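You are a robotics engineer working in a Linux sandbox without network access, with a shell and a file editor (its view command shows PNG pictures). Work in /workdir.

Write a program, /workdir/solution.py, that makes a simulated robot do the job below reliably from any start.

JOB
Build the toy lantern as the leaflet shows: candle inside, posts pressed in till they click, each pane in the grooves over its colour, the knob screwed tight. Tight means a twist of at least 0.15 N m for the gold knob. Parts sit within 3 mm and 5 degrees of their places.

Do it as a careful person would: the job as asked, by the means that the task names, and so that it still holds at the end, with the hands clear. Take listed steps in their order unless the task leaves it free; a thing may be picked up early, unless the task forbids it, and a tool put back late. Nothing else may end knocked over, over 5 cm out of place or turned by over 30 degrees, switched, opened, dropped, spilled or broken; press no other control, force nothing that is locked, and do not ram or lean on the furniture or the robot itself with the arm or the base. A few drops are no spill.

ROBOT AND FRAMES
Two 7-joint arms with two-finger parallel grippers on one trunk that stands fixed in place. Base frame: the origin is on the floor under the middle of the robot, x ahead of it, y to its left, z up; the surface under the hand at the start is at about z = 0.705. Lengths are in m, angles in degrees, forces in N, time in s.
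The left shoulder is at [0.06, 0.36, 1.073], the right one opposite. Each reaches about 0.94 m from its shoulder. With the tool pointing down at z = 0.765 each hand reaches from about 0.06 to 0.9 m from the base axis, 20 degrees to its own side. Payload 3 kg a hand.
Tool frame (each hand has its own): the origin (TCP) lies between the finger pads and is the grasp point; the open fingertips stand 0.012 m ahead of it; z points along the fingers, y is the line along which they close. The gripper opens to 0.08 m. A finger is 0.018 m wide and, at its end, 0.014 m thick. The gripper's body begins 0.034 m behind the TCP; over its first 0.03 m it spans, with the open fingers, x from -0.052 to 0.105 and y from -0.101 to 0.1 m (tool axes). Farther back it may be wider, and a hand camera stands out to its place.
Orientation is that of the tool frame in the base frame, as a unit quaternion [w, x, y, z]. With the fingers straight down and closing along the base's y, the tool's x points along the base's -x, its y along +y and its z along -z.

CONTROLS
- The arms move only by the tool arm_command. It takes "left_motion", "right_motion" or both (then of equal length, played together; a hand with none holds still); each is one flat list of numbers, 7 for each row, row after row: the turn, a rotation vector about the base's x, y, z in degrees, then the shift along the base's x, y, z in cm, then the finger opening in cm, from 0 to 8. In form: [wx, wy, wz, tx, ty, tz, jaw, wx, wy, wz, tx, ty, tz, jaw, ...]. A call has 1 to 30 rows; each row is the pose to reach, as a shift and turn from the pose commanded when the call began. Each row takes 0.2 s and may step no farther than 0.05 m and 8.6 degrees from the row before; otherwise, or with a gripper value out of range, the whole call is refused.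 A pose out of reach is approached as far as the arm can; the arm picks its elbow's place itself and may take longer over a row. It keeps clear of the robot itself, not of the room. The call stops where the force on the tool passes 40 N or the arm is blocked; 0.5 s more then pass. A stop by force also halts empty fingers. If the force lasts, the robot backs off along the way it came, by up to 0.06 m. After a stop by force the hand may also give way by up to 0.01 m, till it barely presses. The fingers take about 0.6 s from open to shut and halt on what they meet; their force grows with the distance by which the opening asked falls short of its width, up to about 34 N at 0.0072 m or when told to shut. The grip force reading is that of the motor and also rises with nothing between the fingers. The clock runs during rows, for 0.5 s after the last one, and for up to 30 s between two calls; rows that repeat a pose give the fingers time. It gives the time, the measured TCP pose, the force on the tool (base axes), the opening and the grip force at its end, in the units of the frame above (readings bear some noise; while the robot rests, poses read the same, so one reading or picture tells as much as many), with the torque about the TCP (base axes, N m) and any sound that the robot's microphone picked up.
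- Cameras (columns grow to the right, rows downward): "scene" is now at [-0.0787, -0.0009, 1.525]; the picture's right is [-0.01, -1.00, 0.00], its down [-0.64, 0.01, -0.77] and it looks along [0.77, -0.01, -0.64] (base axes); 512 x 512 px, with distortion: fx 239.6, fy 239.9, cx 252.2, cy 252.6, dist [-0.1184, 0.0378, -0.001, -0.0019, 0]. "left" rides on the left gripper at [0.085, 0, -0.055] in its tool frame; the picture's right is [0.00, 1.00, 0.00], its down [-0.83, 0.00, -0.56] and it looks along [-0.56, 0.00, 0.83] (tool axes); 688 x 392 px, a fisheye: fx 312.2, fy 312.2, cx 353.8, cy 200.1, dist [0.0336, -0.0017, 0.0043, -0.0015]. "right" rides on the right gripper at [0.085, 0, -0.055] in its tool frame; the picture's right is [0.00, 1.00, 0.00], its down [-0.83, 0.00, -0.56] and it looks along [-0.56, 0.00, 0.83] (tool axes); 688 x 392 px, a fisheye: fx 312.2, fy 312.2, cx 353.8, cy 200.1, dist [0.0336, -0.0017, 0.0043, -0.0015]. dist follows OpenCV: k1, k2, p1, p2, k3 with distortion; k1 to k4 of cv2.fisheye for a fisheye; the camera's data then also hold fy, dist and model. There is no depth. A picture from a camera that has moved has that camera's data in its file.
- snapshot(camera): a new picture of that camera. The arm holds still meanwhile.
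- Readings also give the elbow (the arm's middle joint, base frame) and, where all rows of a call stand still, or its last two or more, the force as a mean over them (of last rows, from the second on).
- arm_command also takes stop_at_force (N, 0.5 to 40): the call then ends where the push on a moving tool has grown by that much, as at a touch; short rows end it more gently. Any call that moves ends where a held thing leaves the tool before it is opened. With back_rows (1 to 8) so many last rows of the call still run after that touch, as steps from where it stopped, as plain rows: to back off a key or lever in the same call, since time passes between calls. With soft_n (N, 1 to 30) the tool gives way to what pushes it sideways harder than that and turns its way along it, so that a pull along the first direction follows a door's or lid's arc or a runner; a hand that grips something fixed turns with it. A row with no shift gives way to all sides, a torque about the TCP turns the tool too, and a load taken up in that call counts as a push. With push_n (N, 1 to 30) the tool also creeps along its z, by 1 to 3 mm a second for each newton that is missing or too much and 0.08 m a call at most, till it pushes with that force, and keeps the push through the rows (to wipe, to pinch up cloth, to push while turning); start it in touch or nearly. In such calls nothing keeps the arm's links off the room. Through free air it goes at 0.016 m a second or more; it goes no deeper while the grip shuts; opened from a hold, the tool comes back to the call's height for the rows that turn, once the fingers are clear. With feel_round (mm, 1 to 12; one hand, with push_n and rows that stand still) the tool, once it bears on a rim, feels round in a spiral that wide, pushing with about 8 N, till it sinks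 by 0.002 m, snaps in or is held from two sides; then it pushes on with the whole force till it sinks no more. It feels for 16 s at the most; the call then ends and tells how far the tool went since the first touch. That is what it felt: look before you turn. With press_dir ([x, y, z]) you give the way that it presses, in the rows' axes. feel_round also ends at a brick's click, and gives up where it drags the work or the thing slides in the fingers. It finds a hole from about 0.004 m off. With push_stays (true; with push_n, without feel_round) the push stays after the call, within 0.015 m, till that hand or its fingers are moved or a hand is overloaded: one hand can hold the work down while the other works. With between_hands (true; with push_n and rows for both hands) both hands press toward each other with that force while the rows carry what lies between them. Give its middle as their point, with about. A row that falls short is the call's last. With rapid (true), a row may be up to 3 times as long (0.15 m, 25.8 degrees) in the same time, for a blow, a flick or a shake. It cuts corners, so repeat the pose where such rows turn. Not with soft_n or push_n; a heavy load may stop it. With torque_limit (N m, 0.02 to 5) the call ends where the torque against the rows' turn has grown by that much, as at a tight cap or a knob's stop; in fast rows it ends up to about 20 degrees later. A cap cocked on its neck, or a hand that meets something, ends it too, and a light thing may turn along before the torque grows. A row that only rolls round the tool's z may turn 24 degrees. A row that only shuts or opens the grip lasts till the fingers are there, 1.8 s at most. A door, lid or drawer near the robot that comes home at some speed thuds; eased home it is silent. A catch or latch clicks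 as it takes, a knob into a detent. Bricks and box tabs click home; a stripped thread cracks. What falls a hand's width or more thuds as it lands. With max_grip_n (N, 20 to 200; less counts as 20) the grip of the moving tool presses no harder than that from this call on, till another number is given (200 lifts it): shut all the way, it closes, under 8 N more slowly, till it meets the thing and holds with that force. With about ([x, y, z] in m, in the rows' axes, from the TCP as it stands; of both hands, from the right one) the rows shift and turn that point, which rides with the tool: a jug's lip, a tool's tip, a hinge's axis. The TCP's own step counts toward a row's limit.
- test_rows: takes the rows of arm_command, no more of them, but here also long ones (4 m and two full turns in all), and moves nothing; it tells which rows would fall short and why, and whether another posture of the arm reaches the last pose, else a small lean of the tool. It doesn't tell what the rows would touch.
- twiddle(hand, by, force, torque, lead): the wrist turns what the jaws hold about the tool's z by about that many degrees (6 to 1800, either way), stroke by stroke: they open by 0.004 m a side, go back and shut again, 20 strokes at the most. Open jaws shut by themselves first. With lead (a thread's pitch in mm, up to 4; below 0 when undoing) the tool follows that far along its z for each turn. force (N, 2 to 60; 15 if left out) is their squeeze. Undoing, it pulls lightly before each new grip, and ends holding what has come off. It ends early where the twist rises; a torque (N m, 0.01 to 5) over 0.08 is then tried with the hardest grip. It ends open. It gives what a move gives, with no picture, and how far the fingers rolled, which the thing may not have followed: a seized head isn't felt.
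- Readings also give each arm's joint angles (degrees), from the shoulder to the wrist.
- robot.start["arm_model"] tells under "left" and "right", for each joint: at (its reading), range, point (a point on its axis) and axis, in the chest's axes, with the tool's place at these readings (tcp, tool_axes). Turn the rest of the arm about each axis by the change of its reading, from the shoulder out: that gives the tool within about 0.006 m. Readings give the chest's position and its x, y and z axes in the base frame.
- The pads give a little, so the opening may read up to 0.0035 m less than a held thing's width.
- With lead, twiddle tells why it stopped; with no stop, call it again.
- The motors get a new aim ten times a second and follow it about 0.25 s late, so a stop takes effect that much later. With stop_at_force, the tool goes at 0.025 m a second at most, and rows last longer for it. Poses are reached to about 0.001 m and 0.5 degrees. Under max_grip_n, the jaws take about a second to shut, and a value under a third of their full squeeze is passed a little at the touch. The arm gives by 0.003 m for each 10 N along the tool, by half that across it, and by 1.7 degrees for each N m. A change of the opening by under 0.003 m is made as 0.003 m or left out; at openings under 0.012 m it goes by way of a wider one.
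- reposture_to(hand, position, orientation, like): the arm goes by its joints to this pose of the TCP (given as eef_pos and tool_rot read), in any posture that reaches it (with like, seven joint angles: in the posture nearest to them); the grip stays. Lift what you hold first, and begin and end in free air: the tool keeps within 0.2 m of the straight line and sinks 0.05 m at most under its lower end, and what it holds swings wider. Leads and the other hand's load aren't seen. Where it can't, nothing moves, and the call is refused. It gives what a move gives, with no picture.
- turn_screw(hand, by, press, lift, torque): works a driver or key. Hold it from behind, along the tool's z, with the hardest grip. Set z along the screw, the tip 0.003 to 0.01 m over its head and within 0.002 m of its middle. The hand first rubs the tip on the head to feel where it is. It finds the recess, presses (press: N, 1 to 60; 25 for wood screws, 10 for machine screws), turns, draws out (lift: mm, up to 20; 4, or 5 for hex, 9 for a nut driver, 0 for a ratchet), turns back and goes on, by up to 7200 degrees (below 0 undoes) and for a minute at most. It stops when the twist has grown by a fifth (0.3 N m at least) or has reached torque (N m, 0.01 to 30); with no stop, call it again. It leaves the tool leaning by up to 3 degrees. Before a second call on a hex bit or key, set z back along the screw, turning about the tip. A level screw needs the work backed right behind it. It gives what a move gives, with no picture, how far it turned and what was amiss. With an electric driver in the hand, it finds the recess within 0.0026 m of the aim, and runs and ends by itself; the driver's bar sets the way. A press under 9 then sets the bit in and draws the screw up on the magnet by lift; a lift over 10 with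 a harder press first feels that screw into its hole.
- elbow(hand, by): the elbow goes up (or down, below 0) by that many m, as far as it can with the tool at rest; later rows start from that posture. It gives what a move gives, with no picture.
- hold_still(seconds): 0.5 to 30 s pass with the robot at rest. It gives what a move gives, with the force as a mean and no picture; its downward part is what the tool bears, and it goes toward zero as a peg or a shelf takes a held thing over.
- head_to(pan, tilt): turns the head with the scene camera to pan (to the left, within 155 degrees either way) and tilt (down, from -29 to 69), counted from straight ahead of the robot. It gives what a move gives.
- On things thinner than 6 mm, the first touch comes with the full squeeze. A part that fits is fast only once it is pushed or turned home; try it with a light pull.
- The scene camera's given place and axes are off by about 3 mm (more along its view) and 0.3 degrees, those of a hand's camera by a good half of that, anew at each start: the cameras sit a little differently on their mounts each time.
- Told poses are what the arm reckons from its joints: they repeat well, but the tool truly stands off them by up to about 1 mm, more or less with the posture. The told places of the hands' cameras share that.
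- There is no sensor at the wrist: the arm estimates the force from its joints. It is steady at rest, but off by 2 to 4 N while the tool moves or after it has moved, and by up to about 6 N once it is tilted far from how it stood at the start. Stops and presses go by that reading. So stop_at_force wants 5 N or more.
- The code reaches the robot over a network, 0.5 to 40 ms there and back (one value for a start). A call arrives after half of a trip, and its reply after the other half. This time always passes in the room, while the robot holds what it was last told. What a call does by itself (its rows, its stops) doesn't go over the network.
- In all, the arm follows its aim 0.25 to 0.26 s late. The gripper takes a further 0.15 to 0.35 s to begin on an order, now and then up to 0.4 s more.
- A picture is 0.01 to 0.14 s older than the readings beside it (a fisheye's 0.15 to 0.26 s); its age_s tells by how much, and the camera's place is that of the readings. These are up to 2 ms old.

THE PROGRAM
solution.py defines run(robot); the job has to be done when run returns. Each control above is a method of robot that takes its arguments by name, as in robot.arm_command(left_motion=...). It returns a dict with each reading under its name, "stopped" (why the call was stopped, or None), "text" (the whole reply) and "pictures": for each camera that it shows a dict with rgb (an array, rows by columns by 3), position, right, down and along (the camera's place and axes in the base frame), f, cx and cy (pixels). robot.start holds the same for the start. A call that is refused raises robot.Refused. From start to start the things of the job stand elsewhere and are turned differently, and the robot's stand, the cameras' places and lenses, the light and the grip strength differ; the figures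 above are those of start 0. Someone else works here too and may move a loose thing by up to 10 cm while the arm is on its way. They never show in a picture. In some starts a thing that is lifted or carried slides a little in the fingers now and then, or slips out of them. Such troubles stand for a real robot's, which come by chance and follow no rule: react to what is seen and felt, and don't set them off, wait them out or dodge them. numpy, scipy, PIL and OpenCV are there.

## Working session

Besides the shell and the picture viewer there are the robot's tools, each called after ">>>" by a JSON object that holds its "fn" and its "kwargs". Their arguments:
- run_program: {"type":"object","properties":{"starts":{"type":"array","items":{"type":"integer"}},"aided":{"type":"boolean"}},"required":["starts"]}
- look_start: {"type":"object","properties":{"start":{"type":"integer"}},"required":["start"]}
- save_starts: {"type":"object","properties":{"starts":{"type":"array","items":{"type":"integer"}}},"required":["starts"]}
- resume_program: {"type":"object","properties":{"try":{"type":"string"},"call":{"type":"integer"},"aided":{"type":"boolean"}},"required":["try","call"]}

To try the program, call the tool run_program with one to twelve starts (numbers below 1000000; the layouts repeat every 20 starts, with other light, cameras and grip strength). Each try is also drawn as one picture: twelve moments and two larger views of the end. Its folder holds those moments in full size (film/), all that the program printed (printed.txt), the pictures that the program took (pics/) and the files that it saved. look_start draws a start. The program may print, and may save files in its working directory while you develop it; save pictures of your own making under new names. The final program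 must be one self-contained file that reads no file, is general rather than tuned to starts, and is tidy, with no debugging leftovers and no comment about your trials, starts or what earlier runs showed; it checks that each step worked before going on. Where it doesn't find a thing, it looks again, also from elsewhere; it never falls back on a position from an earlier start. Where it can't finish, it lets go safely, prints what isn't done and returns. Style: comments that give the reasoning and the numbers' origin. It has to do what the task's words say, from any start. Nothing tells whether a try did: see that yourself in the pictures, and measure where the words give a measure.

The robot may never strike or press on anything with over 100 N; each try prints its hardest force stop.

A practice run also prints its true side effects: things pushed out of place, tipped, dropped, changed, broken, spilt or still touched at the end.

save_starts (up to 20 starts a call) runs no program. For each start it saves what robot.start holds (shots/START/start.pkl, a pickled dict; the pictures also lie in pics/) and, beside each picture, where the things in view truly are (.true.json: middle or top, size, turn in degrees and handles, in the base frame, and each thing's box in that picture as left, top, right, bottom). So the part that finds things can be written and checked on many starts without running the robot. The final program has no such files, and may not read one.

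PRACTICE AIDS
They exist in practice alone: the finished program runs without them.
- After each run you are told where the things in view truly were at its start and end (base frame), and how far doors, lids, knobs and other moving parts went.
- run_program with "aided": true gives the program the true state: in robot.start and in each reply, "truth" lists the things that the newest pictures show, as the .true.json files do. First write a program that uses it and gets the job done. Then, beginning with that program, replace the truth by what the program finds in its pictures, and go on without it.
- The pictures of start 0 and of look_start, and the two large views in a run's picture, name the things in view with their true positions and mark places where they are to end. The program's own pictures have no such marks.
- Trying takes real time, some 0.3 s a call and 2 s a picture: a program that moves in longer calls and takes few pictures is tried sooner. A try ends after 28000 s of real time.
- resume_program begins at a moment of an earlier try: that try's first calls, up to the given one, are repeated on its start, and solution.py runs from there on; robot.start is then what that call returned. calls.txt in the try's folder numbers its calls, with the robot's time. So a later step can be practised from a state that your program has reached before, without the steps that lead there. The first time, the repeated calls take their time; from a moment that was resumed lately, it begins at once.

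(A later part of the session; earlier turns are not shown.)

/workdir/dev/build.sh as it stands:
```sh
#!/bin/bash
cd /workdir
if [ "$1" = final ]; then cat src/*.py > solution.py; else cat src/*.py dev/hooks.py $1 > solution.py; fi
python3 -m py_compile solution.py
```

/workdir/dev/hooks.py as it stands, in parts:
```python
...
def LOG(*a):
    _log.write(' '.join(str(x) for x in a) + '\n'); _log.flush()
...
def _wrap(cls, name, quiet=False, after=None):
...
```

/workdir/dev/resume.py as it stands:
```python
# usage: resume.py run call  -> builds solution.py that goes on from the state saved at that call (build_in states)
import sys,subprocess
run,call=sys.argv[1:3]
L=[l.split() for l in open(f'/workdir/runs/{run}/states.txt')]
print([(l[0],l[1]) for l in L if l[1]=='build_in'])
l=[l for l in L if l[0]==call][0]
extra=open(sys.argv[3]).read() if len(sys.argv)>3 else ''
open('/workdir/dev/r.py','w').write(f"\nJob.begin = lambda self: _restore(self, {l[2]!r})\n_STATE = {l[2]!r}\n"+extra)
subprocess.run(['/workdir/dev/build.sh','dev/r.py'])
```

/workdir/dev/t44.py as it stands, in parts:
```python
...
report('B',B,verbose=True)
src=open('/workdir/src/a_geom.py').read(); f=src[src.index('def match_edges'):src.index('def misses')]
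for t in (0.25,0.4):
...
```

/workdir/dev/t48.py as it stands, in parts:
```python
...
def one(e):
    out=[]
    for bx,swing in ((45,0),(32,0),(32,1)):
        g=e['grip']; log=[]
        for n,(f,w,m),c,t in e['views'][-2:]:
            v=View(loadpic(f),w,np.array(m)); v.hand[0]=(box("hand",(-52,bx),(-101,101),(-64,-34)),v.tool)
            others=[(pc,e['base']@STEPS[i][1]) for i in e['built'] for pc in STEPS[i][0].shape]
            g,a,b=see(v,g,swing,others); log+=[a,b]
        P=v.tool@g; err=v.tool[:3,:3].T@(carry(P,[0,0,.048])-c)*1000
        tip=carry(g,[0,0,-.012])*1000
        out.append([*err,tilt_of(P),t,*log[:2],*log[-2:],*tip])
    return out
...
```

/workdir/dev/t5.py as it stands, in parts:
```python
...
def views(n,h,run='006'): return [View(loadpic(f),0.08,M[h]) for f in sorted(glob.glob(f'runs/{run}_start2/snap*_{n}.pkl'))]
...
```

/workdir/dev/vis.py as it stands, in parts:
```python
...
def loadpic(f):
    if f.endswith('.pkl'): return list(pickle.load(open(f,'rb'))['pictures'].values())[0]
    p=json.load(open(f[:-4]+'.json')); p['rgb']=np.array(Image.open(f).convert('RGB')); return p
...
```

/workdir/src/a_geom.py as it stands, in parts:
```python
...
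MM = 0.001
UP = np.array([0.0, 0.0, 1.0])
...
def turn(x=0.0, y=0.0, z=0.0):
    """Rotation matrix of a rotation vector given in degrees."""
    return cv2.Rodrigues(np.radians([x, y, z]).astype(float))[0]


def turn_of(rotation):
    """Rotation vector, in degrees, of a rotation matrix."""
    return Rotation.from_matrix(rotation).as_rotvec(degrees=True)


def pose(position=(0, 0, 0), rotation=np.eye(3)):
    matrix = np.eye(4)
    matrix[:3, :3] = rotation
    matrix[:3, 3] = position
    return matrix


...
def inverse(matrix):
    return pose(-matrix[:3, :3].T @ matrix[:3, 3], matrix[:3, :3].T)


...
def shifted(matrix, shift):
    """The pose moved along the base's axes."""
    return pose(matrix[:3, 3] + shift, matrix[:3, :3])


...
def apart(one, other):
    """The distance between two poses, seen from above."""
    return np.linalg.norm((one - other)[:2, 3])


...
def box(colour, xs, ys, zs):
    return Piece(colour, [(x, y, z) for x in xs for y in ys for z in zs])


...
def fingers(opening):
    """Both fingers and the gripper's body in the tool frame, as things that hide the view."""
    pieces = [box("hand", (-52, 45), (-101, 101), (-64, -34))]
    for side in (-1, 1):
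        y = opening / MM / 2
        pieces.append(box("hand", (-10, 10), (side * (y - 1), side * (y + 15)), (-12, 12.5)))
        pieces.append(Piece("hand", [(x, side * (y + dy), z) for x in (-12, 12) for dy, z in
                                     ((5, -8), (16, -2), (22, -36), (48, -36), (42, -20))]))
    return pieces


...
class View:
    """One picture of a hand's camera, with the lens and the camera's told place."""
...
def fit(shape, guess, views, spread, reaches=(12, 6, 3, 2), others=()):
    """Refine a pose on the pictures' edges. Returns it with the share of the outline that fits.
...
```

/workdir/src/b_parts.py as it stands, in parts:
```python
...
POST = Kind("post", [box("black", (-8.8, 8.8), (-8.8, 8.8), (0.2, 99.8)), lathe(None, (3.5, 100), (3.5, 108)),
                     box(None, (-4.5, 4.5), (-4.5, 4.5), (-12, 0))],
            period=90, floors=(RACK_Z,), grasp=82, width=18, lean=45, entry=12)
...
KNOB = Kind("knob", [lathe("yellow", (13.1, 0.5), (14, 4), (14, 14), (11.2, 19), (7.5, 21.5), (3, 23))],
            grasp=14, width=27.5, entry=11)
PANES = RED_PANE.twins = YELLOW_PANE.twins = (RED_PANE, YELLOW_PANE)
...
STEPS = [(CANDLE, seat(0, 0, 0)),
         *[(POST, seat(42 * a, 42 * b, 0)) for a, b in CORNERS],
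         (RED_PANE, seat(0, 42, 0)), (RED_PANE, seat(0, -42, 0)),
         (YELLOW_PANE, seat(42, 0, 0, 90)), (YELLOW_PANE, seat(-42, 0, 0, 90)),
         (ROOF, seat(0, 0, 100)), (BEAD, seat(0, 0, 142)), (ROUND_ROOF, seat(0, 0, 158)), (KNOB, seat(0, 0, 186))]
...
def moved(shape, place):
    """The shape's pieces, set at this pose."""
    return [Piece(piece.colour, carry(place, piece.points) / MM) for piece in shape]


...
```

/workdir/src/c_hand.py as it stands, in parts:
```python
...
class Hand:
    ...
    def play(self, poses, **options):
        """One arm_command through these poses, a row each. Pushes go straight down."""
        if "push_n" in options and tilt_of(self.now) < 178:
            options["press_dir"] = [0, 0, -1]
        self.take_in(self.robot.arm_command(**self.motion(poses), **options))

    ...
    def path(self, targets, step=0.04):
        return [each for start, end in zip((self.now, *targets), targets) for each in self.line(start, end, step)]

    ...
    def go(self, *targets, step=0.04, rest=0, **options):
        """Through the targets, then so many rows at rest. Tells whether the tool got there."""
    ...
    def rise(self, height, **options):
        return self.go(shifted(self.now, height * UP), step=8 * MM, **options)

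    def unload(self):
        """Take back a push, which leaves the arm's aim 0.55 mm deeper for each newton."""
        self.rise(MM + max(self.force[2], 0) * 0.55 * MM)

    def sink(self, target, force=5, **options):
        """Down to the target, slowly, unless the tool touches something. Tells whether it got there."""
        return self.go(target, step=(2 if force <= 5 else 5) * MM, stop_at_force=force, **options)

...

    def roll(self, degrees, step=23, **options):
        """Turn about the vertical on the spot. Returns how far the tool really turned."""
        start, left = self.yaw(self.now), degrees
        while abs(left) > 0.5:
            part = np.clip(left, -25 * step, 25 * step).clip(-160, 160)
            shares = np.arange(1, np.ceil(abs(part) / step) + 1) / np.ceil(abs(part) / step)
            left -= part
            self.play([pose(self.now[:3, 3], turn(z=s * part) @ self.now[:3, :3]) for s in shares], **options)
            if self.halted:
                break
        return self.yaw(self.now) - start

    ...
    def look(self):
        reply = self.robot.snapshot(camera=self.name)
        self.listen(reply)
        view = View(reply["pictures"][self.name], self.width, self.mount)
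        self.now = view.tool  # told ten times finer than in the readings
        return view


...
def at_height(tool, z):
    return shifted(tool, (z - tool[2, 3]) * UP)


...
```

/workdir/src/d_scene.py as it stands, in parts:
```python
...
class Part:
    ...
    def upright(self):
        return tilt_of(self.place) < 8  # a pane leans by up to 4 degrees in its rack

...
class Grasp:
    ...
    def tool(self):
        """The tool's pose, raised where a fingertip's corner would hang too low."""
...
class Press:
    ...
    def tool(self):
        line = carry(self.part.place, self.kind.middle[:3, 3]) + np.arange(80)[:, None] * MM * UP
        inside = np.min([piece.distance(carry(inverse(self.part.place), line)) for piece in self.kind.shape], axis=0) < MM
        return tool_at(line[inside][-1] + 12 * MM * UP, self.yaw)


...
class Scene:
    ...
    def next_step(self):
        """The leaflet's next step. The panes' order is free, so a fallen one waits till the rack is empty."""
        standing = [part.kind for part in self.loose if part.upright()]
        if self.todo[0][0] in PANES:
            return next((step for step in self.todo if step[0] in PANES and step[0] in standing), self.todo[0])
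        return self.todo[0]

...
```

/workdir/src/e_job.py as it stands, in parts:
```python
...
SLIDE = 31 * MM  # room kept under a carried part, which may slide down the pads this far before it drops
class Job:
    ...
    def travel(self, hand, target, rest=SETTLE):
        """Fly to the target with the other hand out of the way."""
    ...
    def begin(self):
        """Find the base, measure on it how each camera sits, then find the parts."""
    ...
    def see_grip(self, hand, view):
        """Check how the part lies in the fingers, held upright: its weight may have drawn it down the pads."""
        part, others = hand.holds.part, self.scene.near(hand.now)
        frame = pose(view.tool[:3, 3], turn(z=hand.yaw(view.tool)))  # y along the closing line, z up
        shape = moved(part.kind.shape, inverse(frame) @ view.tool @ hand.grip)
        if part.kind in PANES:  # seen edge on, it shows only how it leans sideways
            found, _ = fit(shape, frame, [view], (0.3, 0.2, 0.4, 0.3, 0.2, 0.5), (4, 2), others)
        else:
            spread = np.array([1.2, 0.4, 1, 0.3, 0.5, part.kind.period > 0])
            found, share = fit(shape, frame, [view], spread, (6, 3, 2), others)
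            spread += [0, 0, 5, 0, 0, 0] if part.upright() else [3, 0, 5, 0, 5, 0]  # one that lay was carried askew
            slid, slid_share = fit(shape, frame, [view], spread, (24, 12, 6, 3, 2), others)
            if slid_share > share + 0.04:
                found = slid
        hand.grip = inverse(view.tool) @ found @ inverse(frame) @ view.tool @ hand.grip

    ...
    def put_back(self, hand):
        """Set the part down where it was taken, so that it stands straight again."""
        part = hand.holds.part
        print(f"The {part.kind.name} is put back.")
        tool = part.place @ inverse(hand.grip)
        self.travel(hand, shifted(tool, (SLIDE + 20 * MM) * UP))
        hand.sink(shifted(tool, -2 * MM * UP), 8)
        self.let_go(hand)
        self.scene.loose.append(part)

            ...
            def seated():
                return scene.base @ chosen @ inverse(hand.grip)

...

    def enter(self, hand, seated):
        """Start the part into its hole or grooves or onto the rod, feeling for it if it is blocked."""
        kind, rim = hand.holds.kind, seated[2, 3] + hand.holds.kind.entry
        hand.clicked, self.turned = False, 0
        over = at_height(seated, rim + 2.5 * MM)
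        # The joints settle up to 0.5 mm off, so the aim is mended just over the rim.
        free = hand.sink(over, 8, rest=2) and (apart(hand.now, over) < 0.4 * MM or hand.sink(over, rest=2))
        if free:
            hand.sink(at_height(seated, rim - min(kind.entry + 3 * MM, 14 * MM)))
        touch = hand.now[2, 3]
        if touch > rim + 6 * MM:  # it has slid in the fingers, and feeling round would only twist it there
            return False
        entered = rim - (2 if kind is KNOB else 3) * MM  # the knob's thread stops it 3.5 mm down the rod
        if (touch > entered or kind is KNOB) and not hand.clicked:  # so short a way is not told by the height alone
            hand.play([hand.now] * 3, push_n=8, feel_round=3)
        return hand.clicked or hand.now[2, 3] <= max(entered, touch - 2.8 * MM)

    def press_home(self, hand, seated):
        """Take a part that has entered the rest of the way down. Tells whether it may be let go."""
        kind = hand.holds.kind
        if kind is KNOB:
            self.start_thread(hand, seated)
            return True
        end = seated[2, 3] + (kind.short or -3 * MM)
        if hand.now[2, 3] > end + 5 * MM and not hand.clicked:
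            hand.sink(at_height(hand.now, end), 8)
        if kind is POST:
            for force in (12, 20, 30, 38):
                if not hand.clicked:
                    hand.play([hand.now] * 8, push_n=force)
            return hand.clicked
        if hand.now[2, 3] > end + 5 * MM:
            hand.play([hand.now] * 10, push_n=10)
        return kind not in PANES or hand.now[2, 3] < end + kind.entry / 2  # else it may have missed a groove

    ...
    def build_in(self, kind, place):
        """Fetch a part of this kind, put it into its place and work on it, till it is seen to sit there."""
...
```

View /tmp/a.png

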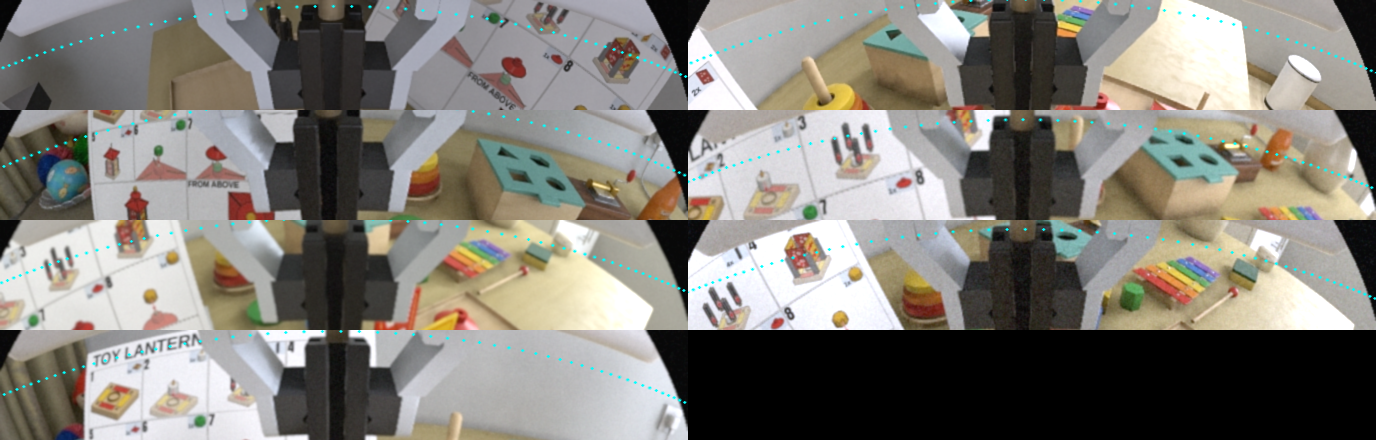

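```bash
cd /workdir && python3 - <<'E'
p='src/a_geom.py'; s=open(p).read()
s=s.replace('pieces = [box("hand", (-52, 45), (-101, 101), (-64, -34))]','pieces = [box("hand", (-52, 32), (-101, 101), (-64, -34))]')
open(p,'w').write(s)

p='src/c_hand.py'; s=open(p).read()
old='''    def roll(self, degrees, step=23, **options):'''
new='''    def rake(self, over):
        """Search round this pose for a socket, in strokes along the closing line, 0.5 mm apart.

        Dragged across that line, a post's foot sticks and the post swings between the pads instead."""
        along, across = over[:3, 1], np.cross(over[:3, 1], UP)
        self.unload()
        self.sink(shifted(over, 3 * MM * (across + along)), 8)
        self.sink(shifted(self.now, -8 * MM * UP))
        level = self.now[2, 3]
        for way in (-1, 1) * 6:
            if not self.clicked and self.now[2, 3] > level - 3.5 * MM:
                self.go(shifted(self.now, MM * (6 * way * along - 0.5 * across)), step=1.6 * MM, push_n=6)

    def roll(self, degrees, step=23, **options):'''
s=s.replace(old,new)
open(p,'w').write(s)

p='src/e_job.py'; s=open(p).read()
old=s[s.index('        entered = rim - (2 if kind is KNOB'):s.index('    def press_home')]
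new='''        # The knob's thread stops it 3.5 mm down the rod, too little to tell without feeling round.
        entered = max(rim - {KNOB: 2, POST: 6}.get(kind, 3) * MM, touch - 2.8 * MM)
        if (touch > entered or kind is KNOB) and not hand.clicked:
            hand.play([hand.now] * 3, push_n=8, feel_round=3)
        if kind is POST and hand.now[2, 3] > entered and not hand.clicked:
            hand.rake(over)
        return hand.clicked or hand.now[2, 3] <= entered

'''
print(old)
s=s.replace(old,new)
s=s.replace('for force in (12, 20, 30, 38):','for force in (12, 20, 30):')
old='''            spread += [0, 0, 5, 0, 0, 0] if part.upright() else [3, 0, 5, 0, 5, 0]  # one that lay was carried askew
'''
new='''            swings = part.kind is POST or not part.upright()  # one is long, the other was carried askew
            spread += [3 * swings, 0, 5, 0, 5 * swings, 0]
'''
assert old in s; s=s.replace(old,new)
old='''        tool = part.place @ inverse(hand.grip)
        self.travel(hand, shifted(tool, (SLIDE + 20 * MM) * UP))
        hand.sink(shifted(tool, -2 * MM * UP), 8)
'''
new='''        self.travel(hand, shifted(part.place @ inverse(hand.grip), (SLIDE + 20 * MM) * UP))
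        if part.kind is POST and part.upright():  # its hole in the rack has to be found like a socket
            self.see_grip(hand, hand.look())
            self.enter(hand, part.place @ inverse(hand.grip))
        hand.sink(shifted(part.place @ inverse(hand.grip), -2 * MM * UP), 8)
'''
assert old in s; s=s.replace(old,new)
open(p,'w').write(s)
E
cat > dev/t50.py <<'E'
# in-hand fits of the other kinds with the old and the new body model
exec(open('/workdir/dev/vis.py').read())
import re,base64
from multiprocessing import Pool
K={k.name:k for k,_ in STEPS}
def see(kind,view,grip,others):
    cl=view.tool[:3,1]; frame=pose(view.tool[:3,3],turn(z=np.degrees(np.arctan2(-cl[0],cl[1]))))
    shape=moved(kind.shape,inverse(frame)@view.tool@grip)
    if kind in PANES: found,share=fit(shape,frame,[view],(.3,.2,.4,.3,.2,.5),(4,2),others)
    else:
        spread=np.array([1.2,.4,1,.3,.5,kind.period>0])
        found,share=fit(shape,frame,[view],spread,(6,3,2),others)
        slid,s2=fit(shape,frame,[view],spread+[0,0,5,0,0,0],(24,12,6,3,2),others)
        if s2>share+.04: found=slid
    return inverse(view.tool)@found@inverse(frame)@view.tool@grip,share
def one(d):
    out=[]; log=open(d+'/log.txt').read()
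    S=[l.split() for l in open(d+'/states.txt') if l.split()[1]=='aim']; parts=re.split(r'> aim ',log)[1:]
    if len(parts)!=len(S) or '> begin' not in log: return out
    fs=[f for f in sorted(glob.glob(d+'/pics/*.png'),key=lambda f:int(os.path.basename(f).split('_')[0])) if not os.path.basename(f).startswith('000')]
    VV={json.loads(l)[0]:(f,*json.loads(l)[2:4]) for l,f in zip(open(d+'/views.txt'),fs)}
    for body,s in zip(parts,S):
        st=pickle.loads(base64.b64decode(s[2])); h=st['hands'][body.startswith('right')]
        if not h['holds'] or h['holds'][0]=='post': continue
        kind=K[h['holds'][0]]; ns=sorted({int(x) for x in re.findall(r'fit see_grip \[(\d+)\]',re.split(r'> (?:enter|put_back|find_lantern)',body)[0])})[-2:]
        if not ns: continue
        others=[(pc,st['base']@STEPS[i][1]) for i in st['built'] for pc in STEPS[i][0].shape]; r=[]
        for bx in (45,32):
            g=h['grip']
            for n in ns:
                f,w,m=VV[n]; v=View(loadpic(f),w,np.array(m)); v.hand[0]=(box("hand",(-52,bx),(-101,101),(-64,-34)),v.tool)
                g,sh=see(kind,v,g,others)
            r.append((g,sh))
        dd=inverse(r[0][0])@r[1][0]
        out.append((kind.name[-4:],[*((r[1][0]-r[0][0])[:3,3]*1000),np.linalg.norm(turn_of(dd[:3,:3])),r[0][1],r[1][1]]))
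    return out
if __name__=='__main__':
    R=sum(Pool(2).map(one,sorted(glob.glob('/workdir/runs/039*')+glob.glob('/workdir/runs/04[46]*'))),[])
    for k in sorted({r[0] for r in R}):
        A=np.array([r[1] for r in R if r[0]==k]); print(k,len(A),'mean',A.mean(0).round(2),'maxabs',np.abs(A[:,:4]).max(0).round(2))
E
python3 dev/t50.py
```

```text
        entered = rim - (2 if kind is KNOB else 3) * MM  # the knob's thread stops it 3.5 mm down the rod
        if (touch > entered or kind is KNOB) and not hand.clicked:  # so short a way is not told by the height alone
            hand.play([hand.now] * 3, push_n=8, feel_round=3)
        return hand.clicked or hand.now[2, 3] <= max(entered, touch - 2.8 * MM)


bead 28 mean [-0.01  0.    0.01  0.    0.82  0.83] maxabs [0.15 0.05 0.15 0.05]
knob 29 mean [-0.54 -0.01  0.54  0.04  0.8   0.68] maxabs [4.7  0.24 4.71 0.13]
ndle 30 mean [-0.29 -0.02  0.43  0.28  0.99  0.86] maxabs [0.75 0.09 1.02 0.55]
pane 117 mean [0.   0.01 0.08 0.11 0.69 0.69] maxabs [0.05 0.23 0.24 0.36]
roof 56 mean [0.   0.   0.   0.   0.89 0.89] maxabs [0. 0. 0. 0.]
```

```bash
cd /workdir && python3 - <<'E'
p='src/a_geom.py'; s=open(p).read()
s=s.replace('pieces = [box("hand", (-52, 32), (-101, 101), (-64, -34))]','pieces = [box("hand", (-52, 45), (-101, 101), (-64, -34))]')
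s=s.replace('''"""Both fingers and the gripper's body in the tool frame, as things that hide the view."""''','''"""The gripper's body, drawn generously, and both fingers in the tool frame, as things that hide the view."""''')
open(p,'w').write(s)
p='src/e_job.py'; s=open(p).read()
old='''        if part.kind in PANES:  # seen edge on, it shows only how it leans sideways
'''
new='''        if part.kind is POST:  # its top, close under the gripper's body, is needed to tell how it has swung
            del view.hand[0]
'''+old
s=s.replace(old,new)
open(p,'w').write(s)
s=open('dev/t48.py').read()
s=s.replace("for bx,swing in ((45,0),(32,0),(32,1)):","for bx,swing in ((45,0),(32,1),(-40,1)):")
open('dev/t48.py','w').write(s)
E
python3 dev/t48.py
```

```text
0 lean0 266 err [-0.22  0.05  0.02] [0.71 0.72 0.57] tilt [0.2 0.4 0.5] slid taken 5 tipdiff [0. 0. 0.]
0 lean 32 err [ 0.03  0.   -0.11] [0.58 0.6  0.69] tilt [0.2 0.4 0.4] slid taken 0 tipdiff [0. 0. 0.]
1 lean0 266 err [-0.32  0.05  0.37] [0.7  0.72 0.53] tilt [0.2 0.5 0.7] slid taken 5 tipdiff [0.4 0.8 1. ]
1 lean 32 err [ 0.02 -0.01  0.09] [0.59 0.6  0.48] tilt [0.2 0.5 0.6] slid taken 0 tipdiff [0.5 1.2 1.3]
2 lean0 266 err [-0.34  0.06  0.22] [0.69 0.73 0.48] tilt [0.2 0.5 0.9] slid taken 7 tipdiff [0.3 0.8 1.2]
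2 lean 32 err [ 0.02 -0.    0.06] [0.59 0.6  0.47] tilt [0.3 0.5 0.6] slid taken 0 tipdiff [0.5 1.2 1.3]
029_start338 0
[[1.39 0.89 1.34 0.49 2.   0.95 0.96 0.95 0.94]
 [1.4  0.9  1.17 0.53 2.   0.87 0.87 0.85 0.86]
 [0.58 0.93 0.18 2.53 2.   0.82 0.83 0.8  0.86]]
044_start521 30
[[ 1.74  0.42  0.25  0.36  6.    0.77  0.79  0.87  0.88]
 [-0.54  0.54  0.08  5.37  6.    0.71  0.92  0.95  0.95]
 [-0.54  0.54  0.08  5.37  6.    0.71  0.92  0.95  0.95]]
044_start521 30
[[2.13 0.8  1.45 0.12 5.   0.98 0.98 0.98 0.98]
 [0.33 0.84 0.44 4.8  5.   0.85 0.95 0.94 0.94]
 [0.33 0.84 0.44 4.8  5.   0.85 0.95 0.94 0.94]]
046_start533 0
[[0.67 0.21 2.45 0.27 2.   0.97 0.97 0.96 0.95]
 [0.68 0.23 2.39 0.28 2.   0.81 0.85 0.81 0.83]
 [0.36 0.22 0.73 1.78 2.   0.78 0.85 0.85 0.85]]
```

```bash
cd /workdir && cat > dev/e11.py <<'E'
_wrap(Hand, 'rake')
_errs = itertools.cycle([(2.2, 1), (-2.2, -1), (3, 0), (-1.5, 1.5)])
_aim = Job.aim
def _aim2(self, hand, place):
    s = _aim(self, hand, place); x, y = next(_errs); LOG('   INJECT', x, y)
    return shifted(s, MM * (x * np.cross(s[:3, 1], -UP) + y * s[:3, 1]))
Job.aim = _aim2
def _build(self):
    self.begin()
    while self.scene.todo[0][0] is POST:
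        self.build_in(*self.scene.next_step())
Job.build = _build
E
python3 dev/resume.py 046_start533 $(cut -d' ' -f1,2 runs/046_start533/states.txt | grep build_in | sed -n 2p | cut -d' ' -f1) dev/e11.py
```

```text
[('46', 'build_in'), ('71', 'build_in'), ('95', 'build_in'), ('120', 'build_in')]
```

>>> {"fn": "resume_program", "kwargs": {"try": "046_start533", "call": 71, "aided": true}}

```text
start 533: the program ran to its end; ended at 429 s after 217 calls; force stops 0; side effects: none; picture: runs/047_start533/film.png
truly, at the start (base frame, m): lantern base middle [0.706, -0.01, 0.72], turned 65.0 degrees; toy candle middle [0.474, 0.184, 0.729], turned -95.0 degrees; red picture pane middle [0.732, -0.21, 0.759], turned -90.0 degrees; yellow picture pane middle [0.672, -0.21, 0.759], turned -90.0 degrees; yellow picture pane middle [0.552, -0.21, 0.759], turned -90.0 degrees; red picture pane middle [0.612, -0.21, 0.759], turned -90.0 degrees; square lantern roof middle [0.584, -0.352, 0.758], turned -90.0 degrees; green lantern bead middle [0.638, 0.219, 0.718], turned -48.0 degrees; round lantern roof middle [0.72, -0.345, 0.724], turned -90.0 degrees; lantern post middle [0.705, 0.38, 0.774], turned -90.0 degrees; lantern post middle [0.705, 0.32, 0.774], turned -90.0 degrees; lantern post middle [0.705, 0.26, 0.774], turned -90.0 degrees; lantern post middle [0.705, 0.2, 0.774], turned -90.0 degrees; gold knob middle [0.502, 0.004, 0.716], turned 107.0 degrees; tray of lantern posts middle [0.645, 0.29, 0.715], turned -90.0 degrees; tray of lantern panes middle [0.64, -0.29, 0.716], turned -90.0 degrees
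truly, at the end (base frame, m): lantern base middle [0.707, -0.01, 0.72], turned 65.0 degrees; toy candle middle [0.707, -0.01, 0.753], turned -120.0 degrees; red picture pane middle [0.732, -0.21, 0.759], turned -90.0 degrees; yellow picture pane middle [0.672, -0.21, 0.759], turned -90.0 degrees; yellow picture pane middle [0.552, -0.21, 0.759], turned -90.0 degrees; red picture pane middle [0.612, -0.21, 0.759], turned -90.0 degrees; square lantern roof middle [0.584, -0.352, 0.758], turned -90.0 degrees; green lantern bead middle [0.638, 0.219, 0.718], turned -48.0 degrees; round lantern roof middle [0.72, -0.345, 0.724], turned -90.0 degrees; lantern post middle [0.727, -0.066, 0.777], turned -25.0 degrees; lantern post middle [0.763, 0.01, 0.777], turned -25.0 degrees; lantern post middle [0.687, 0.046, 0.777], turned -25.0 degrees; lantern post middle [0.651, -0.03, 0.777], turned -115.0 degrees; gold knob middle [0.502, 0.004, 0.716], turned 107.0 degrees; tray of lantern panes middle [0.64, -0.29, 0.716], turned -90.0 degrees; tray of lantern posts middle [0.645, 0.29, 0.715], turned -90.0 degrees
truly, parts that move: left birch drawer slides from 0 (shut) to 304 (open) mm: 0 at the start, 0 to 0 on the way, 0 at the end; top grey drawer slides from 0 (shut) to 296 (open) mm: 0 at the start, 0 to 0 on the way, 0 at the end
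The lantern is built and its knob is tight.
```

```bash
cd /workdir && awk '/INJECT/,/< press_home|< holds_fast/' runs/047_start533/log.txt | cut -c1-175 | sed 's/ G [0-9.]* E.*//' | head -150
```

```text
   INJECT 2.2 1
> enter left 
    c19 t126 l [724.7 -63.6 827.1 -5.9 -13.5 -24.6] F -0.6 -0.1 -1.0 Tz 0.0 w 18.2   T[9, 0, 34] tilt 0
    c20 t127 l [724.7 -62.4 827.1 -6.5 -13.4 -25.0] F -1.3 -0.4 -1.7 Tz -0.01 w 18.2   T[9, 0, 34] tilt 0
    c21 t128 l [725.1 -62.9 824.6 -6.5 -13.4 -25.0] F -0.4 0.8 -0.9 Tz -0.09 w 18.2 row 5 (left hand): TOUCH  T[9, 0, 34] tilt 0
    c22 t145 l [723.7 -60.7 823.8 -7.3 -13.5 -25.6] F -1.9 -2.8 9.7 Tz -0.05 w 18.2  ['the left tool went since the first touch: [-0.0013, 0.0026, -0.0006]'] T[11, -1, 33] til
> rake 
    c23 t146 l [724.6 -58.4 823.7 -6.4 -13.8 -24.8] F -1.0 -0.6 -0.7 Tz 0.03 w 18.2   T[11, 0, 33] tilt 3
    c24 t147 l [728.3 -60.3 826.5 -6.2 -13.6 -24.4] F -1.3 -0.3 1.0 Tz -0.04 w 18.2   T[11, -1, 33] tilt 3
    c25 t148 l [728.0 -60.8 823.7 -6.2 -13.6 -24.4] F -1.4 -1.1 1.7 Tz 0.01 w 18.2 row 4 (left hand): TOUCH  T[11, -1, 33] tilt 3
    c26 t150 l [726.5 -65.0 823.5 -6.0 -14.0 -24.5] F 0.7 2.6 5.4 Tz -0.08 w 18.2   T[11, 0, 33] tilt 3
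    c27 t151 l [726.6 -63.3 823.6 -6.7 -13.7 -24.4] F 0.5 -2.4 6.4 Tz -0.1 w 18.2   T[11, 0, 33] tilt 2
    c28 t152 l [726.2 -64.4 823.7 -5.9 -14.0 -24.5] F 3.1 2.9 5.7 Tz -0.05 w 18.2   T[10, 0, 33] tilt 3
    c29 t154 l [726.3 -62.8 823.5 -6.9 -13.8 -24.4] F 0.6 -3.2 4.6 Tz -0.01 w 18.2   T[10, 0, 33] tilt 2
    c30 t155 l [725.8 -64.2 823.6 -5.9 -14.1 -24.5] F 2.1 1.5 7.0 Tz 0.04 w 18.2   T[11, 0, 33] tilt 2
    c31 t156 l [725.6 -62.3 823.5 -6.8 -14.2 -24.4] F 2.1 -4.0 5.3 Tz 0.03 w 18.2   T[11, 0, 33] tilt 2
    c32 t158 l [724.7 -63.4 823.7 -6.0 -14.3 -24.4] F 3.7 0.6 4.9 Tz 0.0 w 18.2   T[10, 0, 33] tilt 2
    c33 t159 l [724.9 -61.8 823.6 -6.9 -14.1 -24.4] F 1.4 -5.4 6.3 Tz 0.07 w 18.2   T[10, 0, 33] tilt 1
    c34 t160 l [724.1 -63.2 823.5 -6.1 -14.5 -24.4] F 3.8 0.6 7.4 Tz 0.05 w 18.2   T[10, -1, 33] tilt 1
    c35 t162 l [723.5 -61.1 823.8 -6.8 -14.1 -24.4] F 1.3 -5.1 5.9 Tz 0.07 w 18.2   T[10, 0, 33] tilt 1
    c36 t163 l [722.4 -62.7 823.7 -6.0 -14.2 -24.4] F 1.5 0.2 5.2 Tz 0.06 w 18.2   T[10, 0, 33] tilt 1
    c37 t164 l [722.4 -60.7 823.6 -6.9 -13.8 -24.4] F 0.1 -3.0 7.5 Tz 0.0 w 18.2   T[9, 0, 33] tilt 1
< enter False 
> holds_fast left 
    c38 t165 l [722.5 -57.5 823.5 -6.2 -13.6 -24.4] F 1.0 -0.2 0.5 Tz -0.01 w 18.2   T[9, -1, 33] tilt 1
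    c39 t166 l [722.4 -60.9 830.3 -6.6 -13.6 -24.3] F -0.1 -0.2 0.0 Tz -0.14 w 18.2   T[9, 0, 33] tilt 1
   fit holds_fast [6] [705.7 -9.3 729.8 -0.0 0.3 65.2] d [-0.0 0.3 -2.6 0.2 0.1 -0.1] 0.99
< holds_fast False 
   INJECT -2.2 -1
> enter left 
    c47 t173 l [728.5 -66.9 826.1 -6.7 -13.9 -24.9] F -1.1 1.5 0.0 Tz 0.08 w 18.2   T[10, 0, 34] tilt 1
    c48 t174 l [728.5 -66.9 826.8 -6.7 -14.5 -25.0] F -1.7 1.8 -0.1 Tz -0.04 w 18.2   T[10, 0, 33] tilt 0
    c49 t176 l [727.8 -66.9 822.7 -6.7 -14.5 -25.0] F -0.8 2.1 -0.1 Tz 0.03 w 18.2 row 5 (left hand): TOUCH  T[9, 0, 33] tilt 0
    c50 t180 l [726.3 -65.4 811.5 -6.8 -14.6 -25.0] F -1.0 1.0 -0.3 Tz -0.07 w 18.2 row 3 (left hand): it sank and bears again, or is held from two sides ['the left tool went 
< enter True 
> press_home left 
< press_home True 
   INJECT 3 0
> enter left 
    c72 t206 l [758.8 12.1 827.5 -6.2 -13.6 -25.4] F -0.1 1.2 -1.0 Tz 0.08 w 18.2   T[10, -1, 34] tilt 0
    c73 t207 l [758.6 12.5 827.1 -6.5 -14.2 -24.7] F 0.9 0.8 -0.7 Tz 0.07 w 18.2   T[10, -1, 35] tilt 0
    c74 t208 l [758.5 11.3 824.9 -6.5 -14.2 -24.8] F -0.8 0.1 0.0 Tz 0.06 w 18.2 row 4 (left hand): TOUCH  T[10, -1, 34] tilt 0
    c75 t225 l [755.6 10.0 824.1 -6.7 -15.1 -25.6] F 4.2 1.3 7.5 Tz -0.11 w 18.2  ['the left tool went since the first touch: [-0.0031, -0.0012, -0.0006]'] T[11, 0, 33] tilt 1
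> rake 
    c76 t226 l [753.7 10.6 824.3 -6.3 -14.2 -24.6] F 1.1 2.8 2.2 Tz 0.0 w 18.2   T[11, 0, 34] tilt 1
    c77 t227 l [761.7 13.3 826.4 -6.4 -13.5 -25.1] F -2.0 0.8 -0.2 Tz -0.05 w 18.2   T[11, 0, 34] tilt 2
    c78 t228 l [762.0 13.3 823.9 -6.4 -13.5 -25.1] F -1.3 0.7 1.3 Tz 0.03 w 18.2 row 5 (left hand): TOUCH  T[11, 0, 33] tilt 2
    c79 t230 l [759.7 8.9 823.8 -6.0 -13.8 -25.1] F 0.2 3.0 5.0 Tz -0.1 w 18.2   T[11, 0, 33] tilt 2
    c80 t231 l [760.2 10.5 824.0 -6.9 -13.4 -25.0] F -1.9 -2.6 5.1 Tz -0.05 w 18.2   T[10, 0, 33] tilt 2
    c81 t232 l [759.2 9.4 824.1 -6.3 -14.0 -25.1] F 1.4 0.8 5.4 Tz -0.01 w 18.2   T[11, 0, 33] tilt 2
    c82 t234 l [759.8 11.2 824.0 -7.1 -13.9 -25.0] F -1.2 -4.4 5.1 Tz -0.02 w 18.2   T[11, -1, 33] tilt 2
    c83 t235 l [759.1 9.6 823.9 -6.1 -14.2 -25.3] F 1.6 1.9 5.5 Tz -0.05 w 18.2   T[10, 0, 33] tilt 2
    c84 t236 l [759.5 11.4 824.1 -7.0 -13.9 -25.0] F -0.9 -3.3 6.3 Tz 0.03 w 18.2   T[11, -1, 34] tilt 1
    c85 t238 l [758.2 9.9 824.1 -6.3 -14.4 -25.1] F 1.0 1.9 6.7 Tz 0.04 w 18.2   T[11, 0, 33] tilt 1
    c86 t239 l [758.9 11.5 823.9 -7.0 -13.9 -25.0] F -2.8 -2.4 6.1 Tz 0.09 w 18.2   T[10, 0, 33] tilt 1
    c87 t240 l [757.3 10.6 824.1 -6.2 -14.3 -25.1] F 0.8 2.3 7.2 Tz 0.0 w 18.2   T[11, 0, 33] tilt 1
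    c88 t242 l [757.2 13.1 824.3 -6.9 -13.8 -25.0] F -0.6 -3.0 6.7 Tz -0.05 w 18.2   T[10, 0, 34] tilt 1
    c89 t243 l [755.3 10.7 823.9 -6.2 -14.1 -25.1] F 0.1 2.7 5.5 Tz -0.01 w 18.2   T[10, 0, 33] tilt 1
    c90 t244 l [755.7 13.0 824.0 -6.9 -13.8 -25.0] F -1.6 -2.5 5.2 Tz 0.07 w 18.2   T[10, 0, 34] tilt 1
< enter False 
> holds_fast left 
    c91 t245 l [756.8 15.7 824.7 -6.3 -13.5 -25.2] F -0.9 0.6 -0.3 Tz -0.03 w 18.2   T[11, -1, 33] tilt 1
    c92 t247 l [755.6 12.9 829.7 -7.3 -13.6 -24.8] F -1.8 -1.3 -3.0 Tz -0.06 w 18.2   T[10, -1, 33] tilt 1
   fit holds_fast [14] [705.8 -9.4 729.3 0.3 0.3 64.9] d [0.3 -0.2 -2.9 0.3 -0.2 -0.1] 0.96
< holds_fast False 
   INJECT -1.5 1.5
> enter left 
    c100 t254 l [764.2 11.1 826.5 -6.9 -14.5 -24.9] F -0.4 0.1 -1.5 Tz 0.03 w 18.2   T[11, -1, 33] tilt 0
    c101 t256 l [764.2 11.0 826.6 -6.9 -14.5 -24.9] F -0.4 0.2 -1.5 Tz 0.02 w 18.2   T[11, 0, 33] tilt 0
    c102 t257 l [764.1 10.7 823.1 -6.7 -14.5 -24.5] F -0.9 -1.0 -0.9 Tz 0.12 w 18.2 row 5 (left hand): TOUCH  T[11, 0, 33] tilt 0
    c103 t261 l [762.6 10.6 813.4 -6.2 -14.7 -24.8] F -0.7 -0.3 -0.3 Tz 0.01 w 18.2 row 3 (left hand): it sank and bears again, or is held from two sides ['the left tool went 
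< enter True 
> press_home left 
    c104 t263 l [763.4 10.2 812.3 -6.4 -14.6 -24.8] F -4.9 2.4 12.0 Tz 0.04 w 18.2  ['heard: snap'] T[11, 0, 34] tilt 1
< press_home True 
   INJECT 2.2 1
> enter left 
    c126 t290 l [684.3 48.2 825.0 0.2 0.2 -25.0] F -0.5 0.6 0.1 Tz 0.08 w 18.2   T[0, 0, 33] tilt 0
    c127 t292 l [682.4 49.7 825.9 0.2 -0.3 -24.4] F 0.6 -1.2 0.6 Tz 0.03 w 18.2   T[-1, -1, 33] tilt 0
    c128 t293 l [682.4 48.0 822.3 0.3 -0.3 -24.5] F -1.2 0.0 1.1 Tz 0.02 w 18.2 row 5 (left hand): TOUCH  T[0, 0, 33] tilt 0
    c129 t310 l [679.1 47.3 821.6 0.2 -0.9 -25.9] F 3.1 -2.7 4.9 Tz 0.09 w 18.2  ['the left tool went since the first touch: [-0.0037, -0.001, -0.0007]'] T[2, 0, 33] tilt 3 G 
> rake 
    c130 t311 l [677.9 47.9 821.6 0.2 -0.5 -25.0] F 0.1 -0.9 1.7 Tz 0.08 w 18.2   T[2, 0, 33] tilt 3
    c131 t312 l [686.1 49.9 824.1 0.2 0.2 -24.4] F -2.6 0.6 -1.5 Tz 0.12 w 18.2   T[2, 0, 32] tilt 3
    c132 t313 l [685.8 49.8 821.3 0.3 0.2 -24.4] F -0.4 0.3 -0.7 Tz 0.17 w 18.2 row 5 (left hand): TOUCH  T[2, 0, 32] tilt 3
    c133 t315 l [684.4 45.6 821.4 0.8 -0.3 -24.4] F 0.4 5.0 6.5 Tz 0.1 w 18.2   T[2, 0, 32] tilt 4
    c134 t316 l [685.1 48.2 821.0 -0.3 0.2 -24.5] F 0.5 -1.5 4.4 Tz 0.02 w 18.2   T[2, 0, 32] tilt 3
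    c135 t317 l [684.3 46.5 821.4 0.6 -0.3 -24.4] F 3.2 2.5 4.6 Tz 0.02 w 18.2   T[3, 0, 32] tilt 3
    c136 t319 l [684.5 48.6 821.2 -0.2 -0.1 -24.4] F 0.8 -4.2 5.5 Tz -0.01 w 18.2   T[3, -1, 32] tilt 3
    c137 t320 l [683.0 46.9 821.3 0.6 -0.5 -24.4] F 2.8 2.5 5.9 Tz -0.03 w 18.2   T[2, 0, 32] tilt 3
    c138 t321 l [683.7 49.7 821.2 -0.2 0.0 -24.5] F -1.6 -4.8 4.5 Tz 0.04 w 18.2   T[2, 0, 32] tilt 3
    c139 t323 l [681.8 47.3 821.3 0.6 -0.4 -24.4] F 1.7 1.3 6.7 Tz 0.12 w 18.2   T[2, -1, 32] tilt 3
    c140 t324 l [682.7 50.0 821.2 -0.3 0.1 -24.5] F -1.9 -4.1 5.2 Tz 0.13 w 18.2   T[2, -1, 32] tilt 3
    c141 t325 l [681.4 47.6 821.3 0.6 -0.4 -24.4] F 2.1 1.4 5.9 Tz 0.07 w 18.2   T[2, 0, 32] tilt 3
    c142 t327 l [681.9 50.6 821.0 -0.3 0.2 -24.5] F -1.9 -4.5 5.4 Tz 0.06 w 18.2   T[2, 0, 32] tilt 3
    c143 t328 l [679.9 48.5 821.3 0.6 -0.4 -24.4] F 1.0 0.8 5.4 Tz 0.16 w 18.2   T[2, 0, 32] tilt 3
    c144 t329 l [680.9 50.8 821.3 -0.2 0.0 -24.5] F -1.7 -4.7 5.4 Tz 0.1 w 18.2   T[2, 0, 32] tilt 3
< enter False 
> holds_fast left 
    c145 t330 l [680.7 53.0 821.6 0.3 0.2 -24.4] F -1.2 -2.0 -0.8 Tz 0.05 w 18.2   T[2, 0, 33] tilt 3
    c146 t332 l [680.6 50.4 827.3 -0.2 0.2 -25.0] F -2.7 -0.8 -2.6 Tz -0.02 w 18.2   T[2, 0, 32] tilt 3
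   fit holds_fast [22] [705.6 -8.8 729.2 0.0 -0.2 65.4] d [0.3 0.2 -2.8 -0.2 -0.1 0.1] 0.92
< holds_fast False 
   INJECT -2.2 -1
> enter left 
    c154 t338 l [687.6 44.7 825.0 -0.6 -1.0 -24.7] F -1.2 -0.9 0.8 Tz 0.09 w 18.2   T[2, 0, 32] tilt 2
    c155 t340 l [688.2 45.0 820.1 -0.6 -1.0 -24.7] F -2.3 0.7 1.7 Tz 0.16 w 18.2 row 5 (left hand): TOUCH  T[2, 0, 32] tilt 2
    c156 t343 l [687.3 44.4 810.8 -0.5 -1.4 -24.7] F -2.5 2.7 4.1 Tz 0.19 w 18.2 row 3 (left hand): it sank and bears again, or is held from two sides ['the left tool went sin
< enter True 
> press_home left 
< press_home True 
   INJECT 3 0
> enter left 
    c178 t367 l [647.1 -29.2 825.0 0.0 0.6 -24.8] F -1.3 0.8 1.3 Tz 0.05 w 18.2   T[0, 0, 33] tilt 0
    c179 t368 l [647.0 -29.2 825.0 0.0 0.0 -25.3] F -0.8 0.8 0.7 Tz 0.0 w 18.2   T[0, 0, 33] tilt 0
    c180 t370 l [647.1 -28.9 821.9 0.1 -0.0 -24.7] F -0.7 0.7 0.4 Tz 0.1 w 18.2 row 5 (left hand): TOUCH  T[0, 0, 33] tilt 0
    c181 t387 l [644.1 -29.7 821.2 0.2 -0.5 -25.7] F 5.1 1.0 6.2 Tz 0.05 w 18.2  ['the left tool went since the first touch: [-0.0033, -0.0007, -0.0007]'] T[2, 0, 32] tilt 3 G
> rake 
    c182 t387 l [642.5 -29.5 821.2 0.3 -0.2 -24.7] F 1.2 1.5 0.0 Tz 0.08 w 18.2   T[2, 0, 32] tilt 3
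    c183 t388 l [649.0 -26.9 824.2 0.3 0.4 -24.7] F -2.6 0.9 -0.1 Tz -0.02 w 18.2   T[2, 0, 32] tilt 4
    c184 t390 l [649.6 -26.9 821.1 0.3 0.4 -24.7] F -1.2 0.8 0.7 Tz 0.14 w 18.2 row 5 (left hand): TOUCH  T[2, 0, 32] tilt 4
    c185 t391 l [648.2 -31.5 821.2 0.6 0.2 -24.7] F -0.4 3.6 3.9 Tz 0.05 w 18.2   T[2, 0, 32] tilt 4
    c186 t393 l [648.5 -29.5 821.0 -0.4 0.3 -24.8] F -2.1 -2.4 4.4 Tz 0.07 w 18.2   T[2, 0, 32] tilt 3
    c187 t394 l [647.9 -31.1 821.3 0.7 0.1 -24.7] F -0.4 3.7 4.8 Tz 0.09 w 18.2   T[2, 0, 32] tilt 4
    c188 t395 l [648.6 -29.1 820.9 -0.5 0.5 -24.8] F -3.0 -2.4 5.8 Tz 0.15 w 18.2   T[2, -1, 32] tilt 3
    c189 t397 l [647.6 -30.0 821.2 0.2 -0.2 -24.7] F 1.4 1.0 5.9 Tz 0.12 w 18.2   T[2, 0, 32] tilt 3
    c190 t398 l [647.6 -27.9 821.1 -0.5 0.2 -25.0] F 0.1 -4.3 5.7 Tz 0.0 w 18.2   T[1, 0, 32] tilt 3
    c191 t399 l [646.5 -29.6 821.2 0.5 0.0 -24.7] F 1.7 1.8 6.8 Tz 0.19 w 18.2   T[1, 0, 32] tilt 3
    c192 t401 l [646.4 -27.9 821.0 -0.4 0.2 -24.8] F 0.4 -3.6 5.0 Tz 0.17 w 18.2   T[1, 0, 32] tilt 3
    c193 t402 l [645.3 -29.7 821.3 0.4 0.0 -24.7] F 1.9 1.0 5.8 Tz 0.04 w 18.2   T[1, 0, 32] tilt 3
    c194 t403 l [645.6 -26.8 821.0 -0.4 0.3 -24.8] F 0.2 -4.2 4.2 Tz 0.11 w 18.2   T[1, -1, 32] tilt 3
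    c195 t405 l [644.0 -29.2 820.8 0.5 0.0 -24.7] F 1.5 2.1 5.5 Tz 0.06 w 18.2   T[1, 0, 32] tilt 3
    c196 t406 l [644.8 -27.1 821.0 -0.6 0.5 -25.0] F -1.1 -3.7 7.5 Tz 0.08 w 18.2   T[2, 0, 32] tilt 3
< enter False 
> holds_fast left 
    c197 t407 l [644.7 -24.2 820.9 0.1 0.6 -24.8] F 0.0 -0.6 -0.8 Tz 0.08 w 18.2   T[1, 0, 32] tilt 3
    c198 t408 l [644.5 -27.0 827.1 -0.6 0.6 -25.3] F -0.2 0.4 -2.2 Tz -0.02 w 18.2   T[1, 0, 32] tilt 3
   fit holds_fast [30] [705.8 -9.8 728.8 -0.0 0.3 65.4] d [-0.0 0.2 -3.0 0.2 0.2 0.0] 0.95
< holds_fast False 
   INJECT -1.5 1.5
> enter left 
    c206 t415 l [652.9 -30.5 825.2 -0.3 -0.9 -24.8] F 0.3 0.3 0.7 Tz 0.23 w 18.2   T[2, 0, 32] tilt 2
    c207 t416 l [652.9 -29.4 824.0 -0.3 -0.9 -24.2] F 1.1 -0.2 0.0 Tz 0.17 w 18.2   T[1, 0, 32] tilt 2
    c208 t417 l [653.0 -30.6 820.7 -0.3 -0.9 -24.2] F 1.1 1.2 0.3 Tz 0.17 w 18.2 row 5 (left hand): TOUCH  T[2, 0, 32] tilt 2
    c209 t420 l [651.7 -30.1 808.7 -0.7 -1.5 -24.6] F 0.3 0.2 1.7 Tz 0.12 w 18.2 row 3 (left hand): it sank and bears again, or is held from two sides ['the left tool went sin
< enter True 
> press_home left 
< press_home True 
```

```bash
cd /workdir; python3 - <<'E'
import re,glob,collections
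H=collections.defaultdict(list)
for d in sorted(glob.glob('runs/0[2-9]*')):
    if int(d.split('/')[-1][:3])<28: continue
    try: log=open(d+'/log.txt').read()
    except: continue
    for b in re.split(r'> build_in ',log)[1:]:
        kind=b.split('\n')[0].strip()
        for body,ok in re.findall(r'> enter \w+ \n(.*?)< enter (\w+)',b,re.S):
            L=re.findall(r' c\d+ t(\d+) (.*)',body)
            k=[i for i,l in enumerate(L) if 'first touch' in l[1]]
            H[kind[-4:] if 'pane' in kind else kind].append((int(L[k[0]][0])-int(L[k[0]-1][0]),ok) if k else (0,ok))
for k,v in H.items(): print(k,len(v),sorted(collections.Counter(v).items()))
E
```

```text
candle 76 [((0, 'True'), 62), ((2, 'True'), 4), ((3, 'True'), 4), ((17, 'True'), 3), ((18, 'True'), 3)]
post 310 [((0, 'True'), 158), ((2, 'True'), 33), ((3, 'True'), 58), ((4, 'True'), 41), ((5, 'True'), 6), ((6, 'True'), 4), ((7, 'True'), 1), ((8, 'True'), 1), ((17, 'False'), 7), ((17, 'True'), 1)]
pane 294 [((0, 'False'), 2), ((0, 'True'), 282), ((9, 'True'), 1), ((13, 'True'), 1), ((15, 'True'), 1), ((16, 'True'), 1), ((17, 'False'), 4), ((17, 'True'), 2)]
square roof 70 [((0, 'True'), 59), ((3, 'True'), 2), ((4, 'True'), 1), ((17, 'True'), 4), ((18, 'True'), 4)]
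bead 71 [((0, 'True'), 64), ((5, 'True'), 1), ((20, 'True'), 5), ((21, 'True'), 1)]
round roof 71 [((0, 'True'), 68), ((19, 'True'), 3)]
knob 75 [((0, 'True'), 39), ((12, 'True'), 2), ((17, 'False'), 4), ((17, 'True'), 27), ((18, 'True'), 3)]
```

```bash
cd /workdir && python3 - <<'E'
p='src/c_hand.py'; s=open(p).read()
s=s[:s.index('    def rake(')]+s[s.index('    def roll('):]
open(p,'w').write(s)
p='src/e_job.py'; s=open(p).read()
old=s[s.index('    def enter(self'):s.index('    def press_home')]
new='''    def enter(self, hand, seated):
        """Start the part into its hole or grooves or onto the rod, feeling for it if it is blocked.

        A post's foot slides in from the socket's bevel, about 2 mm wide. Beside that it sticks, and a wide
        spiral would only swing the post between the pads: it is set down anew, a little aside."""
        kind, rim = hand.holds.kind, seated[2, 3] + hand.holds.kind.entry
        hand.clicked, self.turned = False, 0
        along, across = seated[:3, 1], np.cross(seated[:3, 1], UP)
        for aside in (0, across, -across, along, -along) if kind is POST else (0,):
            if np.any(aside):
                hand.unload()
                hand.rise(2 * MM)
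            over = shifted(at_height(seated, rim + 2.5 * MM), 2.5 * MM * aside)
            # The joints settle up to 0.5 mm off, so the aim is mended just over the rim.
            if hand.sink(over, 8, rest=2) and (apart(hand.now, over) < 0.4 * MM or hand.sink(over, rest=2)):
                hand.sink(at_height(over, rim - min(kind.entry + 3 * MM, 14 * MM)))
            touch = hand.now[2, 3]
            if touch > rim + 6 * MM:  # it has slid in the fingers, and feeling round would only twist it there
                break
            # The knob's thread stops it 3.5 mm down the rod, too little to tell without feeling round.
            entered = max(rim - {KNOB: 2, POST: 6}.get(kind, 3) * MM, touch - 2.8 * MM)
            if (touch > entered or kind is KNOB) and not hand.clicked:
                hand.play([hand.now] * 3, push_n=8, feel_round=1.5 if kind is POST else 3)
            if hand.clicked or hand.now[2, 3] <= entered:
                return True
        return False

'''
s=s.replace(old,new)
open(p,'w').write(s)
s=open('dev/e11.py').read().replace("_wrap(Hand, 'rake')\n","").replace("[(2.2, 1), (-2.2, -1), (3, 0), (-1.5, 1.5)]","[(2.2, 1), (-4.2, -1), (0, 3.2), (0, 0)]")
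open('dev/e11.py','w').write(s)
E
python3 dev/resume.py 046_start533 71 dev/e11.py
```

```text
[('46', 'build_in'), ('71', 'build_in'), ('95', 'build_in'), ('120', 'build_in')]
```

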